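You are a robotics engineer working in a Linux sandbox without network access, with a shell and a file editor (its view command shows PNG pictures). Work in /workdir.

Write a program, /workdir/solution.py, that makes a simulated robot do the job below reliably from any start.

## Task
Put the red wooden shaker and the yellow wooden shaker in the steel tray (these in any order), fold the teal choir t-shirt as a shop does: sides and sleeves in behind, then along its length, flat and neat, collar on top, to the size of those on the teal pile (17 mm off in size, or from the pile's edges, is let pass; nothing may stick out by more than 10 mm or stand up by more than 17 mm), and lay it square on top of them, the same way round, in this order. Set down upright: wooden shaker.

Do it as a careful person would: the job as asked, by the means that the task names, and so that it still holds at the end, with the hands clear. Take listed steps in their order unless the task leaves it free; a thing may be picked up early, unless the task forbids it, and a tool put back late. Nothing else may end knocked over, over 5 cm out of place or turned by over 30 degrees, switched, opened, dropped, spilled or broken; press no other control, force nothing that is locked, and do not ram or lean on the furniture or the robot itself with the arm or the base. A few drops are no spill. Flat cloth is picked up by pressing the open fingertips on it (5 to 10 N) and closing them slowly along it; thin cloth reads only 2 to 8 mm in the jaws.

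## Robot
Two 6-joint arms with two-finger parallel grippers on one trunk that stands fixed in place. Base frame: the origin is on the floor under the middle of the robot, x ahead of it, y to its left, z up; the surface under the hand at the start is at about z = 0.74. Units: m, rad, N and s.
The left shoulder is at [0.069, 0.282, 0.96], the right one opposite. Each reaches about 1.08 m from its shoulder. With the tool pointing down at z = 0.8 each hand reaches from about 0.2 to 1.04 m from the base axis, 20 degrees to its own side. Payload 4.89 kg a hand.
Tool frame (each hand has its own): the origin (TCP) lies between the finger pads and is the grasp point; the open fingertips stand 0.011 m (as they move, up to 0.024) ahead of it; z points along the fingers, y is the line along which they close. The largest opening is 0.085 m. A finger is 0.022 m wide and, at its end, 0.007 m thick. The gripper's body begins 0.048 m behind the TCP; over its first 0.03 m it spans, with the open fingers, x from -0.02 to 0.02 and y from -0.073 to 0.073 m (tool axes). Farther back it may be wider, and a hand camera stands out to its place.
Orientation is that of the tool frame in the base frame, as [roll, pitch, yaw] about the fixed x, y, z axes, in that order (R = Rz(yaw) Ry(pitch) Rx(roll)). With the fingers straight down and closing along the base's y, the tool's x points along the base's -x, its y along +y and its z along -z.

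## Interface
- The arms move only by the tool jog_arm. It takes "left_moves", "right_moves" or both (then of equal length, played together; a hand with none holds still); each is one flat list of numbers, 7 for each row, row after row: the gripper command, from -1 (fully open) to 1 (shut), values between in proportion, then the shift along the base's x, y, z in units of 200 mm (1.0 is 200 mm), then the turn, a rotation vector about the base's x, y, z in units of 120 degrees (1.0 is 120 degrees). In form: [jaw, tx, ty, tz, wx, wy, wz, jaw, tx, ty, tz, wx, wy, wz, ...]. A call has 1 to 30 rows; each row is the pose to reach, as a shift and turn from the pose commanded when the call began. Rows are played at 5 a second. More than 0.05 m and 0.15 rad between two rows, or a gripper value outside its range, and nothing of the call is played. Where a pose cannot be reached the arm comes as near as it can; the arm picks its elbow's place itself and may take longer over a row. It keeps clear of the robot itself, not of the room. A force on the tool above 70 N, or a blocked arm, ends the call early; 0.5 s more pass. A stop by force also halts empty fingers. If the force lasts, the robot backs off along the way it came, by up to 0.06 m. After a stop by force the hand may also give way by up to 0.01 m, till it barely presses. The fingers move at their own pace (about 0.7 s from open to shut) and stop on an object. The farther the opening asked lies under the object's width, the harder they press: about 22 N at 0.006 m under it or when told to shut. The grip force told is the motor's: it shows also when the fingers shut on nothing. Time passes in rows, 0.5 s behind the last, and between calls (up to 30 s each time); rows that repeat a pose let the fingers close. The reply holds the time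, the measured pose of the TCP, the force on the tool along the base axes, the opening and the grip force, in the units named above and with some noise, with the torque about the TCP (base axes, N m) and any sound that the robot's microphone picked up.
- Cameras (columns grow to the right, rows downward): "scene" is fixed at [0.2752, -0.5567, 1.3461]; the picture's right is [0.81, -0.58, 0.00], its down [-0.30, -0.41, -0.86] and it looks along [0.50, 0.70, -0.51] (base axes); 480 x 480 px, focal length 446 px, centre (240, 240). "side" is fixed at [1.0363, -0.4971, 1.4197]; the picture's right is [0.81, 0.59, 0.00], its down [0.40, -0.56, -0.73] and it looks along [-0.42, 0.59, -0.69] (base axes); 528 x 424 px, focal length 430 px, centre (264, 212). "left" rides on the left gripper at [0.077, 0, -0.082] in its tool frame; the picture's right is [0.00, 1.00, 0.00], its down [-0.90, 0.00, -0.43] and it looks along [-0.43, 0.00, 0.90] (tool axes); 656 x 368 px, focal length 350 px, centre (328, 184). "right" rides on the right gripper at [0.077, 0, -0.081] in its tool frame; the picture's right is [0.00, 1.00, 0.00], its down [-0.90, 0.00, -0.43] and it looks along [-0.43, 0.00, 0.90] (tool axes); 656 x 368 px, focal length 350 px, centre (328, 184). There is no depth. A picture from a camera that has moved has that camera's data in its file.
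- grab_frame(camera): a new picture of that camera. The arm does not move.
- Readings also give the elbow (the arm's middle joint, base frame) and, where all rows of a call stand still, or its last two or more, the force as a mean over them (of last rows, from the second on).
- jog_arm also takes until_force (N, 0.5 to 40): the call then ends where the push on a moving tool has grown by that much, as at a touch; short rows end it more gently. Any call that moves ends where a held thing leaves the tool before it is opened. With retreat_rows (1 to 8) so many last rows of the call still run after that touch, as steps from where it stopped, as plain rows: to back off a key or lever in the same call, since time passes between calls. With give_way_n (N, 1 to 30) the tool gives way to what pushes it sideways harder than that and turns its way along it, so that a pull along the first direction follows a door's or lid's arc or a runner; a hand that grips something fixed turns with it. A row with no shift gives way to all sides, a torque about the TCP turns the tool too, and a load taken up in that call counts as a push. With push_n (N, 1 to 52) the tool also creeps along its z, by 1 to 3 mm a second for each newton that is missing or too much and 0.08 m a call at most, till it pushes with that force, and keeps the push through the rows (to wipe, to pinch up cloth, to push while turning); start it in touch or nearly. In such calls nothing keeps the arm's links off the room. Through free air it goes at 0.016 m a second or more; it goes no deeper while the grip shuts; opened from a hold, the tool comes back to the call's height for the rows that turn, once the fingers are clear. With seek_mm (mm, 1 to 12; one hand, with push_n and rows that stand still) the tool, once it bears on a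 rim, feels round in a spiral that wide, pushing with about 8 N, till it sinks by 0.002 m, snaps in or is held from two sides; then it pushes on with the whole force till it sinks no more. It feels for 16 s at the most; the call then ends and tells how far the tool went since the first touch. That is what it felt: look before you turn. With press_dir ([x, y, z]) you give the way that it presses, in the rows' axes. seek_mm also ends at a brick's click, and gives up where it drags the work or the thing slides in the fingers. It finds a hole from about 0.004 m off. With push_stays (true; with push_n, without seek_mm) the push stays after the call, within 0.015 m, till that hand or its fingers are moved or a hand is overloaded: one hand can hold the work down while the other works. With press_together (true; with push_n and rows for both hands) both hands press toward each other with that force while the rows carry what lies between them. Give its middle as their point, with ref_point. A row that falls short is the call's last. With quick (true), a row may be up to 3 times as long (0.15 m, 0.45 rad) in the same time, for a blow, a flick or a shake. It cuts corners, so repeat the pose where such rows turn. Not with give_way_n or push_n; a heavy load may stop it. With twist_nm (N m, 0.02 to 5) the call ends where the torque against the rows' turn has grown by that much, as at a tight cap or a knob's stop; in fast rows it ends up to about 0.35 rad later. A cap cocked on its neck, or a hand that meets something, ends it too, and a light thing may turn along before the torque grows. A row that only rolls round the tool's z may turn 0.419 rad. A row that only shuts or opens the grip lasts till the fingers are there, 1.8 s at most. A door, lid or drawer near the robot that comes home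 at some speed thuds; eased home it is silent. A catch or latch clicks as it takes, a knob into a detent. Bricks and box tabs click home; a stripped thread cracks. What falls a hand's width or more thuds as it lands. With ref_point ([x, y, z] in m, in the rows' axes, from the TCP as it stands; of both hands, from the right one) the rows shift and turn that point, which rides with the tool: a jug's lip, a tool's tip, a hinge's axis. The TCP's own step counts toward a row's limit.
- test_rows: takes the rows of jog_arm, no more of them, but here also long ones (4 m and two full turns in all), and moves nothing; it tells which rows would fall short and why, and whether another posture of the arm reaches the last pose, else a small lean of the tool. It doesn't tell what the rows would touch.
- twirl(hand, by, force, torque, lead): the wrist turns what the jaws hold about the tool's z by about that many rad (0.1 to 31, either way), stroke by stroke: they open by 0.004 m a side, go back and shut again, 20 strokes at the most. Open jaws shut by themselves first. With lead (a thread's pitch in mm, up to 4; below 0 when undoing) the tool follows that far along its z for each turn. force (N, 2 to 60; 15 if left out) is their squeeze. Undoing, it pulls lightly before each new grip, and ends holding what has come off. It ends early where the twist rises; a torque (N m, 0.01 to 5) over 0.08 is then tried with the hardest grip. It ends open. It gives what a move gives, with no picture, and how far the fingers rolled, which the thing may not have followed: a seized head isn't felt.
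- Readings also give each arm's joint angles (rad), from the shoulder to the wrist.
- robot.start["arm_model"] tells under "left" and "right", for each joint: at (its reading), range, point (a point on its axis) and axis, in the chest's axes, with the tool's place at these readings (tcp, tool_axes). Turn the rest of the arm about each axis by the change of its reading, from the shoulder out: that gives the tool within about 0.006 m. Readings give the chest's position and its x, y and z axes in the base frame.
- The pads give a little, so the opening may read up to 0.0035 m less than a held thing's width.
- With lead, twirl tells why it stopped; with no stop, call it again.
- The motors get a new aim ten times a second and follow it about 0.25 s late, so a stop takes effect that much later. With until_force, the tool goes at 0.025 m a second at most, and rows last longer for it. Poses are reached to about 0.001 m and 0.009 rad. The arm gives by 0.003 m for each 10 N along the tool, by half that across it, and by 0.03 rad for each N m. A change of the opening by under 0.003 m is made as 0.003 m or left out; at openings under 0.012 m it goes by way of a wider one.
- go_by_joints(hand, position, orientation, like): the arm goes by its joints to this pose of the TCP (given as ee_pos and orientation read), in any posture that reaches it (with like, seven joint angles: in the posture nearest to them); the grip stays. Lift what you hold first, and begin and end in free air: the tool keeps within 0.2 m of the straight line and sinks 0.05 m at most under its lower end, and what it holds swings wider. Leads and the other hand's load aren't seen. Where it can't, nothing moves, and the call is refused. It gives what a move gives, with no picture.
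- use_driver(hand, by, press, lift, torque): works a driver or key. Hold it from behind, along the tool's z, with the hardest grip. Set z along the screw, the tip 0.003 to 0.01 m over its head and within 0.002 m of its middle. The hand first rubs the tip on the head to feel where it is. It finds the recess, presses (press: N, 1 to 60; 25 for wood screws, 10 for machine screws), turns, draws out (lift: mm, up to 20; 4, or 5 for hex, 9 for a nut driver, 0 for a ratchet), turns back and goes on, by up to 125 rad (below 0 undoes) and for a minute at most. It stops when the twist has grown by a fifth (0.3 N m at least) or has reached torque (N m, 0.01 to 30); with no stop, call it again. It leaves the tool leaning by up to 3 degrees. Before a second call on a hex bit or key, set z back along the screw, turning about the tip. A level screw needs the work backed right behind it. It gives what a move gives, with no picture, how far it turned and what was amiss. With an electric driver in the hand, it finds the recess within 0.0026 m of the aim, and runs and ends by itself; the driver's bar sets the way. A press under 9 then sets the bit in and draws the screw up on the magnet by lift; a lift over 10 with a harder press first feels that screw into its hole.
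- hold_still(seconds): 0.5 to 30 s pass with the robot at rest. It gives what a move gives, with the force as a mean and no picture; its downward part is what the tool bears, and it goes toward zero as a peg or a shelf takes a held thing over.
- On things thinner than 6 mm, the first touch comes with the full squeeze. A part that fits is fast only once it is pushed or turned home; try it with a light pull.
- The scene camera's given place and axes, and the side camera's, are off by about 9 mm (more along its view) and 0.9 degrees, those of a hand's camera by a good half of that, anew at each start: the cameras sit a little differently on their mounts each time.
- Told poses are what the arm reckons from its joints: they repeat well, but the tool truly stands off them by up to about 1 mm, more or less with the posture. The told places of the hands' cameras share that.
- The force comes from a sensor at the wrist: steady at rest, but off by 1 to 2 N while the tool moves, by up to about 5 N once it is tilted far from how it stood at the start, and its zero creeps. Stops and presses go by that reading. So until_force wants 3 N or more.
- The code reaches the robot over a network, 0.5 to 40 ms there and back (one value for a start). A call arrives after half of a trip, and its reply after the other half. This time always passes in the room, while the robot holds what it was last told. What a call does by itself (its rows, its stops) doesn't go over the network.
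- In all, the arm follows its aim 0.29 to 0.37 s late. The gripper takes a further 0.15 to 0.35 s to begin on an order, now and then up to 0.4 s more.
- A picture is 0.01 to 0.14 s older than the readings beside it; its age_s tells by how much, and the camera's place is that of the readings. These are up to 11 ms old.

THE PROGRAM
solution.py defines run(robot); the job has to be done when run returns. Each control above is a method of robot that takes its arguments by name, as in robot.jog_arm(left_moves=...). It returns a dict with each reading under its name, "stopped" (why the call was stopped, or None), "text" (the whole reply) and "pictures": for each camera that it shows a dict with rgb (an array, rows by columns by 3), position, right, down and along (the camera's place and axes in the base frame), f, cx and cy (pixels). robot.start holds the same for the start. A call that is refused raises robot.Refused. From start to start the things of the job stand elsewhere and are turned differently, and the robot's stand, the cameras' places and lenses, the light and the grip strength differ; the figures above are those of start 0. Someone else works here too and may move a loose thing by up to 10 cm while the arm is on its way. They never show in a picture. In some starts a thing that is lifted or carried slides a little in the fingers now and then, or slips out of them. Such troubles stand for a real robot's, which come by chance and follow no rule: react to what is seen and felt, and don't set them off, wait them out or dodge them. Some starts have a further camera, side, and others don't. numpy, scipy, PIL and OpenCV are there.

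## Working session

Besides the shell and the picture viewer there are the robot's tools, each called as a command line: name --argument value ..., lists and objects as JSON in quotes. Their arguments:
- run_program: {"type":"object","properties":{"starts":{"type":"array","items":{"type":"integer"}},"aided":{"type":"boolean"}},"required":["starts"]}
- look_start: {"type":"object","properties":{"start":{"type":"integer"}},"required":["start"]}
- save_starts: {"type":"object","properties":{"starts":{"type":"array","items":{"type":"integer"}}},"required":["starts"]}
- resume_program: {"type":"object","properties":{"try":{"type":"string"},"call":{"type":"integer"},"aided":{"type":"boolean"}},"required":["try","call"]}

Start 0 reads:
clock: 0.0
left_ee_pos: [0.6512, 0.324, 1.0195]
left_orientation: [-3.142, 0.0, 3.142]
left_contact_force: [0.0, 0.0, 0.0]
left_ft_torque: [0.0, 0.0, 0.0]
left_width: 0.0852
left_grasp_force: 0.1
left_joint angles: [-0.065, 0.255, 0.0, 1.6, 1.855, 1.571, -0.065]
left_elbow: [0.1668, 0.4201, 1.3709]
right_ee_pos: [0.6413, -0.2239, 1.0808]
right_orientation: [-3.142, 0.0, 3.14]
right_contact_force: [0.0, 0.0, 0.0]
right_ft_torque: [0.0, 0.0, 0.0]
right_width: 0.0852
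right_grasp_force: 0.0
right_joint angles: [0.106, 0.262, 0.0, 1.431, 1.693, 1.571, 0.106]
right_elbow: [0.1679, -0.4018, 1.3709]
chest position: [-0.0001, 0.0001, 0.96]
chest axes: [[1.0, -0.0004, 0.0], [0.0004, 1.0, 0.0], [0.0, 0.0, 1.0]]
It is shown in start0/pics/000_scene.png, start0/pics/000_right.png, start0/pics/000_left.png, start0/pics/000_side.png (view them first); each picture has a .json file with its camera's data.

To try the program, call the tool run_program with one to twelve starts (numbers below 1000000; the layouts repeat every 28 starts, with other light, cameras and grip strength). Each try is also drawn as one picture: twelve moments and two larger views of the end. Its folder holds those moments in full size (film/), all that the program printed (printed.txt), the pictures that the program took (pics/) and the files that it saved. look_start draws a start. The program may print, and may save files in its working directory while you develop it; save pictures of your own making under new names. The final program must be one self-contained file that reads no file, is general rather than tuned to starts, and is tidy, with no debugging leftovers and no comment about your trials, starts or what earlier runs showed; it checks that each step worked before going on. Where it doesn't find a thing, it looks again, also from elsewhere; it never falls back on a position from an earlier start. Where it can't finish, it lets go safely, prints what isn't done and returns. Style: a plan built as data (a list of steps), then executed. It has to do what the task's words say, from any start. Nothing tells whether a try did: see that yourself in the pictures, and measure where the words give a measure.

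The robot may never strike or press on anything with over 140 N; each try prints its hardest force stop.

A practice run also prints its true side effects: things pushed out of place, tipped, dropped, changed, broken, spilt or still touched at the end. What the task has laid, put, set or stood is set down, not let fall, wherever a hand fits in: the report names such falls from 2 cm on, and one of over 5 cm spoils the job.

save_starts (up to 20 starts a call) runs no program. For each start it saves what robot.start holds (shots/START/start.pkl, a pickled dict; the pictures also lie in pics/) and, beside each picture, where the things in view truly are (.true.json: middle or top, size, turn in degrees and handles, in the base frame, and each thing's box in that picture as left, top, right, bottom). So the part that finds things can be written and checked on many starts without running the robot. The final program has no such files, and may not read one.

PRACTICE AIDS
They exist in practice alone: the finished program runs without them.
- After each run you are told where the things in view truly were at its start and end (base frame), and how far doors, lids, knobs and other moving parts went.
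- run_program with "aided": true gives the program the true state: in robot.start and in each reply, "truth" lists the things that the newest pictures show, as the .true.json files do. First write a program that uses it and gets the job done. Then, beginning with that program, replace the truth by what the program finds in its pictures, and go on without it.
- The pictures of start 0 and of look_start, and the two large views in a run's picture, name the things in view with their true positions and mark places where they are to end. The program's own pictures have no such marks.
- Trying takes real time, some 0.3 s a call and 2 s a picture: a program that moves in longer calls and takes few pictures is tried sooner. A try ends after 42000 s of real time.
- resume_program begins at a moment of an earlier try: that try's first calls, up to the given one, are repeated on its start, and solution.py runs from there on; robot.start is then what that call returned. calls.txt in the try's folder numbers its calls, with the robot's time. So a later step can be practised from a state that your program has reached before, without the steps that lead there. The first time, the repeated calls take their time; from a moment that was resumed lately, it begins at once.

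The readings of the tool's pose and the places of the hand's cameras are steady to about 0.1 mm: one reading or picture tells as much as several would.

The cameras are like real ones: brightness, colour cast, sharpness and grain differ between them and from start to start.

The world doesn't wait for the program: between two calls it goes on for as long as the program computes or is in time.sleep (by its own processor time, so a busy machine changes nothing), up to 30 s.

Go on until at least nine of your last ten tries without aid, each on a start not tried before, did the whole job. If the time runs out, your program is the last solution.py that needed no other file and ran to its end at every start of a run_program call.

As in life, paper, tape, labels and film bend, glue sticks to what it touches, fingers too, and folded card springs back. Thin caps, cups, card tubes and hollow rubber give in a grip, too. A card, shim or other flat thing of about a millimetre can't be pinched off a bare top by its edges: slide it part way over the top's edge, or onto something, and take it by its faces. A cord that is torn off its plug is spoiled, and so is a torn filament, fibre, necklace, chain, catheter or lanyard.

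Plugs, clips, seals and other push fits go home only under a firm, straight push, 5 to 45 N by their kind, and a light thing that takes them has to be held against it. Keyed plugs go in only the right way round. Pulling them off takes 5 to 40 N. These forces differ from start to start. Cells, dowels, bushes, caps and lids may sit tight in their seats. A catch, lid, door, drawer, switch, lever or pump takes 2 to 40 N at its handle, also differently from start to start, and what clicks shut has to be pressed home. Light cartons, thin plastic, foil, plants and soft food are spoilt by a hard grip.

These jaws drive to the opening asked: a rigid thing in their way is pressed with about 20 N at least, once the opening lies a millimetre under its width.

```bash
cd /workdir; ls -laR . | head -50; cat start0/pics/*.json; nproc; free -g; python3 -c "import numpy, scipy, cv2, PIL; print(numpy.__version__, scipy.__version__, cv2.__version__, PIL.__version__)"; python3 --version; pip list 2>/dev/null
```

```text
.:
total 16
drwxr-xr-x  4 agent agent 4096 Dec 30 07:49 .
drwxr-xr-x 22 root  root  4096 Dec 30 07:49 ..
drwxr-xr-x  2 agent agent 4096 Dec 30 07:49 pics
drwxr-xr-x  3 agent agent 4096 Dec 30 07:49 start0

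./pics:
total 8
drwxr-xr-x 2 agent agent 4096 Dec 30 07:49 .
drwxr-xr-x 4 agent agent 4096 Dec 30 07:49 ..

./start0:
total 12
drwxr-xr-x 3 agent agent 4096 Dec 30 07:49 .
drwxr-xr-x 4 agent agent 4096 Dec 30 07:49 ..
drwxr-xr-x 2 agent agent 4096 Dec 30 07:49 pics

./start0/pics:
total 1176
drwxr-xr-x 2 agent agent   4096 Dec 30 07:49 .
drwxr-xr-x 3 agent agent   4096 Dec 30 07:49 ..
-rw-r--r-- 1 agent agent    194 Jan  1  1970 000_left.json
-rw-r--r-- 1 agent agent 263163 Jan  1  1970 000_left.png
-rw-r--r-- 1 agent agent    194 Jan  1  1970 000_right.json
-rw-r--r-- 1 agent agent 246691 Jan  1  1970 000_right.png
-rw-r--r-- 1 agent agent    199 Jan  1  1970 000_scene.json
-rw-r--r-- 1 agent agent 346756 Jan  1  1970 000_scene.png
-rw-r--r-- 1 agent agent    197 Jan  1  1970 000_side.json
-rw-r--r-- 1 agent agent 313181 Jan  1  1970 000_side.png
{"position": [0.5743, 0.3238, 1.1017], "right": [0.0009, 1.0, 0.001], "down": [0.9028, -0.0013, 0.4301], "along": [0.4301, 0.0005, -0.9028], "f": 350.3, "cx": 328.0, "cy": 184.0, "age_s": 0.036}{"position": [0.5643, -0.2241, 1.1617], "right": [0.0014, 1.0, 0.0008], "down": [0.9027, -0.0016, 0.4302], "along": [0.4302, -0.0, -0.9027], "f": 350.3, "cx": 328.0, "cy": 184.0, "age_s": 0.024}{"position": [0.2752, -0.5567, 1.3461], "right": [0.8129, -0.5824, 0.0], "down": [-0.2955, -0.4124, -0.8617], "along": [0.5019, 0.7005, -0.5074], "f": 446.1, "cx": 240.0, "cy": 240.0, "age_s": 0.095}{"position": [1.0363, -0.4971, 1.4197], "right": [0.8105, 0.5857, 0.0], "down": [0.4031, -0.5579, -0.7254], "along": [-0.4248, 0.588, -0.6883], "f": 430.0, "cx": 264.0, "cy": 212.0, "age_s": 0.099}2
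               total        used        free      shared  buff/cache   available
Mem:               3           0           3           0           0           3
Swap:              0           0           0
2.3.5 1.16.1 4.12.0 12.3.0
Python 3.13.15
```

View /workdir/start0/pics/000_scene.png

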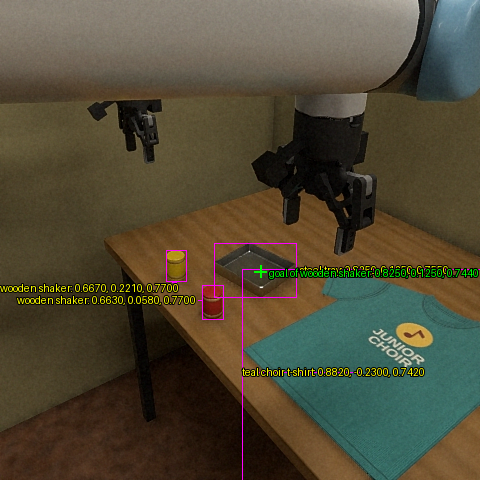

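View /workdir/start0/pics/000_side.png

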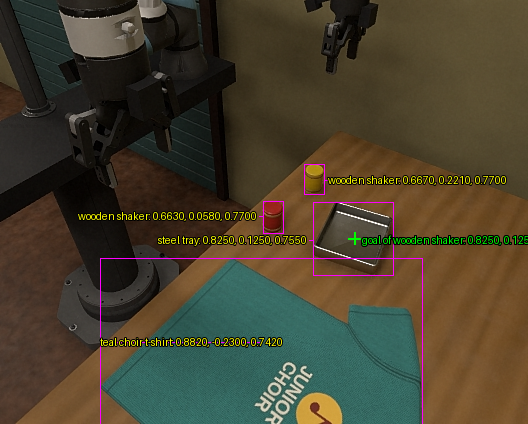

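View /workdir/start0/pics/000_left.png

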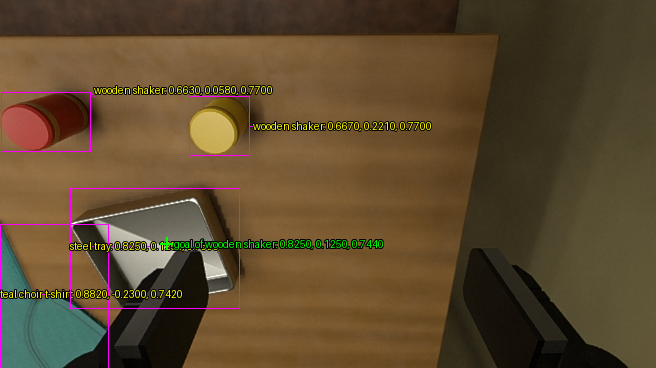

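View /workdir/start0/pics/000_right.png

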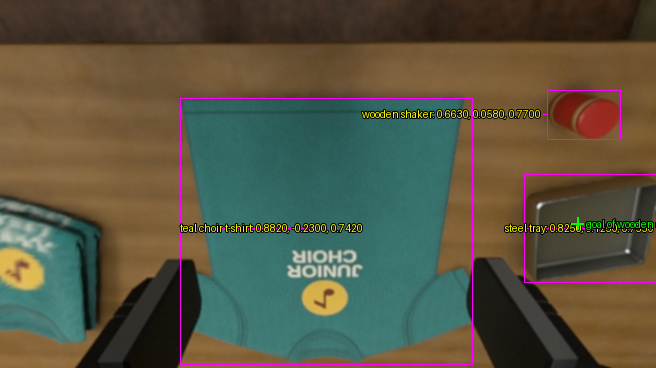

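save_starts --starts '[0,1,2,3,4,5,6,7,8,9,10,11,12,13,14,15,16,17,18,19]'

```text
shots/0: start.pkl, pics/000_scene.true.json, pics/000_right.true.json, pics/000_left.true.json, pics/000_side.true.json
shots/1: start.pkl, pics/000_scene.true.json, pics/000_right.true.json, pics/000_left.true.json, pics/000_side.true.json
shots/2: start.pkl, pics/000_scene.true.json, pics/000_right.true.json, pics/000_left.true.json, pics/000_side.true.json
shots/3: start.pkl, pics/000_scene.true.json, pics/000_right.true.json, pics/000_left.true.json, pics/000_side.true.json
shots/4: start.pkl, pics/000_scene.true.json, pics/000_right.true.json, pics/000_left.true.json, pics/000_side.true.json
shots/5: start.pkl, pics/000_scene.true.json, pics/000_right.true.json, pics/000_left.true.json, pics/000_side.true.json
shots/6: start.pkl, pics/000_scene.true.json, pics/000_right.true.json, pics/000_left.true.json, pics/000_side.true.json
shots/7: start.pkl, pics/000_scene.true.json, pics/000_right.true.json, pics/000_left.true.json, pics/000_side.true.json
shots/8: start.pkl, pics/000_scene.true.json, pics/000_right.true.json, pics/000_left.true.json, pics/000_side.true.json
shots/9: start.pkl, pics/000_scene.true.json, pics/000_right.true.json, pics/000_left.true.json, pics/000_side.true.json
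shots/10: start.pkl, pics/000_scene.true.json, pics/000_right.true.json, pics/000_left.true.json, pics/000_side.true.json
shots/11: start.pkl, pics/000_scene.true.json, pics/000_right.true.json, pics/000_left.true.json, pics/000_side.true.json
shots/12: start.pkl, pics/000_scene.true.json, pics/000_right.true.json, pics/000_left.true.json, pics/000_side.true.json
shots/13: start.pkl, pics/000_scene.true.json, pics/000_right.true.json, pics/000_left.true.json, pics/000_side.true.json
shots/14: start.pkl, pics/000_scene.true.json, pics/000_right.true.json, pics/000_left.true.json, pics/000_side.true.json
shots/15: start.pkl, pics/000_scene.true.json, pics/000_right.true.json, pics/000_left.true.json, pics/000_side.true.json
shots/16: start.pkl, pics/000_scene.true.json, pics/000_right.true.json, pics/000_left.true.json, pics/000_side.true.json
shots/17: start.pkl, pics/000_scene.true.json, pics/000_right.true.json, pics/000_left.true.json, pics/000_side.true.json
shots/18: start.pkl, pics/000_scene.true.json, pics/000_right.true.json, pics/000_left.true.json, pics/000_side.true.json
shots/19: start.pkl, pics/000_scene.true.json, pics/000_right.true.json, pics/000_left.true.json, pics/000_side.true.json
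```

look_start --start 1

```text
clock: 0.0
left_ee_pos: [0.6007, 0.2325, 0.9896]
left_orientation: [3.141, 0.0, 3.141]
left_contact_force: [0.0, 0.0, 0.0]
left_ft_torque: [0.0, 0.0, 0.0]
left_width: 0.0852
left_grasp_force: 0.1
left_joint angles: [0.098, 0.216, 0.0, 1.728, 1.946, 1.571, 0.098]
left_elbow: [0.1499, 0.404, 1.3751]
right_ee_pos: [0.5281, -0.1879, 1.0651]
right_orientation: [-3.141, -0.002, -3.142]
right_contact_force: [0.0, 0.0, 0.0]
right_ft_torque: [0.0, 0.0, 0.0]
right_width: 0.0852
right_grasp_force: 0.0
right_joint angles: [0.201, 0.049, 0.0, 1.719, 1.768, 1.571, 0.201]
right_elbow: [0.0789, -0.4089, 1.384]
chest position: [-0.0, -0.0001, 0.96]
chest axes: [[1.0, 0.0, 0.0], [0.0, 1.0, 0.0], [0.0, 0.0, 1.0]]
pictures: runs/002_start1/pics/000_scene.png, runs/002_start1/pics/000_right.png, runs/002_start1/pics/000_left.png, runs/002_start1/pics/000_side.png
```

save_starts --starts '[20,21,22,23,24,25,26,27,28,29,30,31,32,33,34,35,36,37,38,39]'

```text
shots/20: start.pkl, pics/000_scene.true.json, pics/000_right.true.json, pics/000_left.true.json, pics/000_side.true.json
shots/21: start.pkl, pics/000_scene.true.json, pics/000_right.true.json, pics/000_left.true.json, pics/000_side.true.json
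shots/22: start.pkl, pics/000_scene.true.json, pics/000_right.true.json, pics/000_left.true.json, pics/000_side.true.json
shots/23: start.pkl, pics/000_scene.true.json, pics/000_right.true.json, pics/000_left.true.json, pics/000_side.true.json
shots/24: start.pkl, pics/000_scene.true.json, pics/000_right.true.json, pics/000_left.true.json, pics/000_side.true.json
shots/25: start.pkl, pics/000_scene.true.json, pics/000_right.true.json, pics/000_left.true.json, pics/000_side.true.json
shots/26: start.pkl, pics/000_scene.true.json, pics/000_right.true.json, pics/000_left.true.json, pics/000_side.true.json
shots/27: start.pkl, pics/000_scene.true.json, pics/000_right.true.json, pics/000_left.true.json, pics/000_side.true.json
shots/28: start.pkl, pics/000_scene.true.json, pics/000_right.true.json, pics/000_left.true.json, pics/000_side.true.json
shots/29: start.pkl, pics/000_scene.true.json, pics/000_right.true.json, pics/000_left.true.json, pics/000_side.true.json
shots/30: start.pkl, pics/000_scene.true.json, pics/000_right.true.json, pics/000_left.true.json, pics/000_side.true.json
shots/31: start.pkl, pics/000_scene.true.json, pics/000_right.true.json, pics/000_left.true.json, pics/000_side.true.json
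shots/32: start.pkl, pics/000_scene.true.json, pics/000_right.true.json, pics/000_left.true.json, pics/000_side.true.json
shots/33: start.pkl, pics/000_scene.true.json, pics/000_right.true.json, pics/000_left.true.json, pics/000_side.true.json
shots/34: start.pkl, pics/000_scene.true.json, pics/000_right.true.json, pics/000_left.true.json, pics/000_side.true.json
shots/35: start.pkl, pics/000_scene.true.json, pics/000_right.true.json, pics/000_left.true.json, pics/000_side.true.json
shots/36: start.pkl, pics/000_scene.true.json, pics/000_right.true.json, pics/000_left.true.json, pics/000_side.true.json
shots/37: start.pkl, pics/000_scene.true.json, pics/000_right.true.json, pics/000_left.true.json, pics/000_side.true.json
shots/38: start.pkl, pics/000_scene.true.json, pics/000_right.true.json, pics/000_left.true.json, pics/000_side.true.json
shots/39: start.pkl, pics/000_scene.true.json, pics/000_right.true.json, pics/000_left.true.json, pics/000_side.true.json
```

```bash
cd /workdir; ls shots/0 shots/0/pics; for f in shots/0/pics/*.true.json; do echo $f; cat $f; echo; done; python3 -c "
import pickle
d=pickle.load(open('shots/0/start.pkl','rb'))
for k,v in d.items():
    if k=='pictures':
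        for c,p in v.items(): print(c,{a:(b if a!='rgb' else b.shape) for a,b in p.items()})
    else: print(k,v)
"
```

```text
shots/0:
pics
start.pkl

shots/0/pics:
000_left.json
000_left.png
000_left.true.json
000_right.json
000_right.png
000_right.true.json
000_scene.json
000_scene.png
000_scene.true.json
000_side.json
000_side.png
000_side.true.json
shots/0/pics/000_left.true.json
{"time_s": 0.0, "things": [{"name": "wooden shaker", "centre": [0.663, 0.058, 0.77], "size": [0.042, 0.042, 0.06], "yaw": -112.0, "tilt": 0, "foot_top_z": [0.74, 0.8], "box": [1, 92, 90, 151]}, {"name": "choir tray", "top": [0.825, 0.125, 0.744], "size": [0.142, 0.122], "yaw": -78.0}, {"name": "wooden shaker", "centre": [0.667, 0.221, 0.77], "size": [0.042, 0.042, 0.06], "yaw": -91.0, "tilt": 0, "foot_top_z": [0.74, 0.8], "box": [189, 96, 249, 155]}, {"name": "teal choir t-shirt", "centre": [0.882, -0.23, 0.742], "corners": [[0.651, -0.397, 0.742], [0.997, -0.482, 0.743], [0.996, 0.022, 0.743], [0.65, -0.064, 0.742]], "top_z": 0.748, "own_corners": [[0.65, -0.064, 0.742], [0.651, -0.397, 0.742], [0.997, -0.482, 0.743], [0.996, 0.022, 0.743]], "lies_open": 1.0, "neck": [1.085, -0.23, 0.742], "box": [0, 224, 108, 368]}, {"name": "steel tray", "centre": [0.825, 0.125, 0.755], "size": [0.15, 0.13, 0.03], "yaw": -78.0, "tilt": 0, "foot_top_z": [0.74, 0.77], "box": [70, 188, 239, 308]}]}
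shots/0/pics/000_right.true.json
{"time_s": 0.0, "things": [{"name": "wooden shaker", "centre": [0.663, 0.058, 0.77], "size": [0.042, 0.042, 0.06], "yaw": -112.0, "tilt": 0, "foot_top_z": [0.74, 0.8], "box": [547, 90, 620, 139]}, {"name": "choir tray", "top": [0.825, 0.125, 0.744], "size": [0.142, 0.122], "yaw": -78.0}, {"name": "wooden shaker", "centre": [0.667, 0.221, 0.77], "size": [0.042, 0.042, 0.06], "yaw": -91.0, "tilt": 0, "foot_top_z": [0.74, 0.8]}, {"name": "teal choir t-shirt", "centre": [0.882, -0.23, 0.742], "corners": [[0.651, -0.397, 0.742], [0.997, -0.482, 0.743], [0.996, 0.022, 0.743], [0.65, -0.064, 0.742]], "top_z": 0.748, "own_corners": [[0.65, -0.064, 0.742], [0.651, -0.397, 0.742], [0.997, -0.482, 0.743], [0.996, 0.022, 0.743]], "lies_open": 1.0, "neck": [1.085, -0.23, 0.742], "box": [180, 98, 472, 364]}, {"name": "steel tray", "centre": [0.825, 0.125, 0.755], "size": [0.15, 0.13, 0.03], "yaw": -78.0, "tilt": 0, "foot_top_z": [0.74, 0.77], "box": [524, 174, 656, 282]}]}
shots/0/pics/000_scene.true.json
{"time_s": 0.0, "things": [{"name": "wooden shaker", "centre": [0.663, 0.058, 0.77], "size": [0.042, 0.042, 0.06], "yaw": -112.0, "tilt": 0, "foot_top_z": [0.74, 0.8], "box": [202, 285, 223, 319]}, {"name": "choir tray", "top": [0.825, 0.125, 0.744], "size": [0.142, 0.122], "yaw": -78.0}, {"name": "wooden shaker", "centre": [0.667, 0.221, 0.77], "size": [0.042, 0.042, 0.06], "yaw": -91.0, "tilt": 0, "foot_top_z": [0.74, 0.8], "box": [166, 250, 186, 281]}, {"name": "teal choir t-shirt", "centre": [0.882, -0.23, 0.742], "corners": [[0.651, -0.397, 0.742], [0.997, -0.482, 0.743], [0.996, 0.022, 0.743], [0.65, -0.064, 0.742]], "top_z": 0.748, "own_corners": [[0.65, -0.064, 0.742], [0.651, -0.397, 0.742], [0.997, -0.482, 0.743], [0.996, 0.022, 0.743]], "lies_open":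 1.0, "neck": [1.085, -0.23, 0.742], "box": [242, 269, 480, 480]}, {"name": "steel tray", "centre": [0.825, 0.125, 0.755], "size": [0.15, 0.13, 0.03], "yaw": -78.0, "tilt": 0, "foot_top_z": [0.74, 0.77], "box": [214, 243, 296, 297]}]}
shots/0/pics/000_side.true.json
{"time_s": 0.0, "things": [{"name": "wooden shaker", "centre": [0.663, 0.058, 0.77], "size": [0.042, 0.042, 0.06], "yaw": -112.0, "tilt": 0, "foot_top_z": [0.74, 0.8], "box": [263, 201, 283, 233]}, {"name": "choir tray", "top": [0.825, 0.125, 0.744], "size": [0.142, 0.122], "yaw": -78.0}, {"name": "wooden shaker", "centre": [0.667, 0.221, 0.77], "size": [0.042, 0.042, 0.06], "yaw": -91.0, "tilt": 0, "foot_top_z": [0.74, 0.8], "box": [304, 164, 324, 194]}, {"name": "teal choir t-shirt", "centre": [0.882, -0.23, 0.742], "corners": [[0.651, -0.397, 0.742], [0.997, -0.482, 0.743], [0.996, 0.022, 0.743], [0.65, -0.064, 0.742]], "top_z": 0.748, "own_corners": [[0.65, -0.064, 0.742], [0.651, -0.397, 0.742], [0.997, -0.482, 0.743], [0.996, 0.022, 0.743]], "lies_open": 1.0, "neck": [1.085, -0.23, 0.742], "box": [100, 258, 422, 424]}, {"name": "steel tray", "centre": [0.825, 0.125, 0.755], "size": [0.15, 0.13, 0.03], "yaw": -78.0, "tilt": 0, "foot_top_z": [0.74, 0.77], "box": [313, 202, 393, 275]}]}
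stopped None
text clock: 0.0
left_ee_pos: [0.6512, 0.324, 1.0195]
left_orientation: [-3.142, 0.0, 3.142]
left_contact_force: [0.0, 0.0, 0.0]
left_ft_torque: [0.0, 0.0, 0.0]
left_width: 0.0852
left_grasp_force: 0.1
left_joint angles: [-0.065, 0.255, 0.0, 1.6, 1.855, 1.571, -0.065]
left_elbow: [0.1668, 0.4201, 1.3709]
right_ee_pos: [0.6413, -0.2239, 1.0808]
right_orientation: [-3.142, 0.0, 3.14]
right_contact_force: [0.0, 0.0, 0.0]
right_ft_torque: [0.0, 0.0, 0.0]
right_width: 0.0852
right_grasp_force: 0.0
right_joint angles: [0.106, 0.262, 0.0, 1.431, 1.693, 1.571, 0.106]
right_elbow: [0.1679, -0.4018, 1.3709]
chest position: [-0.0001, 0.0001, 0.96]
chest axes: [[1.0, -0.0004, 0.0], [0.0004, 1.0, 0.0], [0.0, 0.0, 1.0]]
clock 0.0
left_ee_pos [0.6512, 0.324, 1.0195]
left_orientation [-3.142, 0.0, 3.142]
left_contact_force [0.0, 0.0, 0.0]
left_ft_torque [0.0, 0.0, 0.0]
left_width 0.0852
left_grasp_force 0.1
left_joint angles [-0.065, 0.255, 0.0, 1.6, 1.855, 1.571, -0.065]
left_elbow [0.1668, 0.4201, 1.3709]
right_ee_pos [0.6413, -0.2239, 1.0808]
right_orientation [-3.142, 0.0, 3.14]
right_contact_force [0.0, 0.0, 0.0]
right_ft_torque [0.0, 0.0, 0.0]
right_width 0.0852
right_grasp_force 0.0
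right_joint angles [0.106, 0.262, 0.0, 1.431, 1.693, 1.571, 0.106]
right_elbow [0.1679, -0.4018, 1.3709]
chest position [-0.0001, 0.0001, 0.96]
chest axes [[1.0, -0.0004, 0.0], [0.0004, 1.0, 0.0], [0.0, 0.0, 1.0]]
scene {'position': array([ 0.2752, -0.5567,  1.3461]), 'right': array([ 0.8129, -0.5824,  0.    ]), 'down': array([-0.2955, -0.4124, -0.8617]), 'along': array([ 0.5019,  0.7005, -0.5074]), 'f': 446.1, 'cx': 240.0, 'cy': 240.0, 'age_s': 0.095, 'rgb': (480, 480, 3)}
right {'position': array([ 0.5643, -0.2241,  1.1617]), 'right': array([1.4e-03, 1.0e+00, 8.0e-04]), 'down': array([ 0.9027, -0.0016,  0.4302]), 'along': array([ 0.4302, -0.    , -0.9027]), 'f': 350.3, 'cx': 328.0, 'cy': 184.0, 'age_s': 0.024, 'rgb': (368, 656, 3)}
left {'position': array([0.5743, 0.3238, 1.1017]), 'right': array([9.e-04, 1.e+00, 1.e-03]), 'down': array([ 0.9028, -0.0013,  0.4301]), 'along': array([ 4.301e-01,  5.000e-04, -9.028e-01]), 'f': 350.3, 'cx': 328.0, 'cy': 184.0, 'age_s': 0.036, 'rgb': (368, 656, 3)}
side {'position': array([ 1.0363, -0.4971,  1.4197]), 'right': array([0.8105, 0.5857, 0.    ]), 'down': array([ 0.4031, -0.5579, -0.7254]), 'along': array([-0.4248,  0.588 , -0.6883]), 'f': 430.0, 'cx': 264.0, 'cy': 212.0, 'age_s': 0.099, 'rgb': (424, 528, 3)}
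arm_model {'left': {'at': [-0.06493, 0.25447, 0.0, 1.59994, 1.85441, 1.57097, -0.0651], 'range': [[-2.96706, 2.96706], [-1.65806, 1.95477], [0.0, 0.0], [0.03491, 2.86234], [-1.15192, 4.76475], [-2.96706, 2.96706], [-3.05433, 3.05433]], 'point': [[0.06, 0.42, 0.0], [0.069, 0.2823, 0.0], [0.069, 0.2823, 0.0], [0.1672, 0.42, 0.4113], [0.5428, 0.4444, 0.3016], [0.551, 0.3176, 0.3016], [0.6508, 0.3241, 0.2016]], 'axis': [[0.0, 0.0, -1.0], [-0.0649, 0.9979, 0.0], [0.0, 0.0, 0.0], [-0.0649, 0.9979, 0.0], [0.0649, -0.9979, 0.0], [0.9979, 0.0649, 0.0], [0.0, -0.0002, 1.0]], 'slides': [False, False, False, False, False, False, False], 'tcp': [0.6508, 0.3242, 0.0596], 'tool_axes': [[-1.0, 0.0001, 0.0], [0.0001, 1.0, 0.0002], [0.0, 0.0002, -1.0]]}, 'right': {'at': [0.10559, 0.26128, 0.0, 1.43169, 1.69332, 1.57097, 0.10612], 'range': [[-2.96706, 2.96706], [-1.65806, 1.95477], [0.0, 0.0], [0.03491, 2.86234], [-1.15192, 4.76475], [-2.96706, 2.96706], [-3.05433, 3.05433]], 'point': [[0.06, -0.42, 0.0], [0.0455, -0.2828, 0.0], [0.0455, -0.2828, 0.0], [0.1685, -0.4015, 0.4106], [0.5554, -0.3605, 0.3628], [0.542, -0.2342, 0.3628], [0.6415, -0.2236, 0.2628]], 'axis': [[0.0, 0.0, 1.0], [-0.1054, 0.9944, 0.0], [0.0, 0.0, 0.0], [-0.1054, 0.9944, 0.0], [0.1054, -0.9944, 0.0], [-0.9944, -0.1054, -0.0003], [0.0003, -0.0001, -1.0]], 'slides': [False, False, False, False, False, False, False], 'tcp': [0.6415, -0.2237, 0.1208], 'tool_axes': [[-1.0, 0.0006, -0.0003], [0.0006, 1.0, -0.0001], [0.0003, -0.0001, -1.0]]}}
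```

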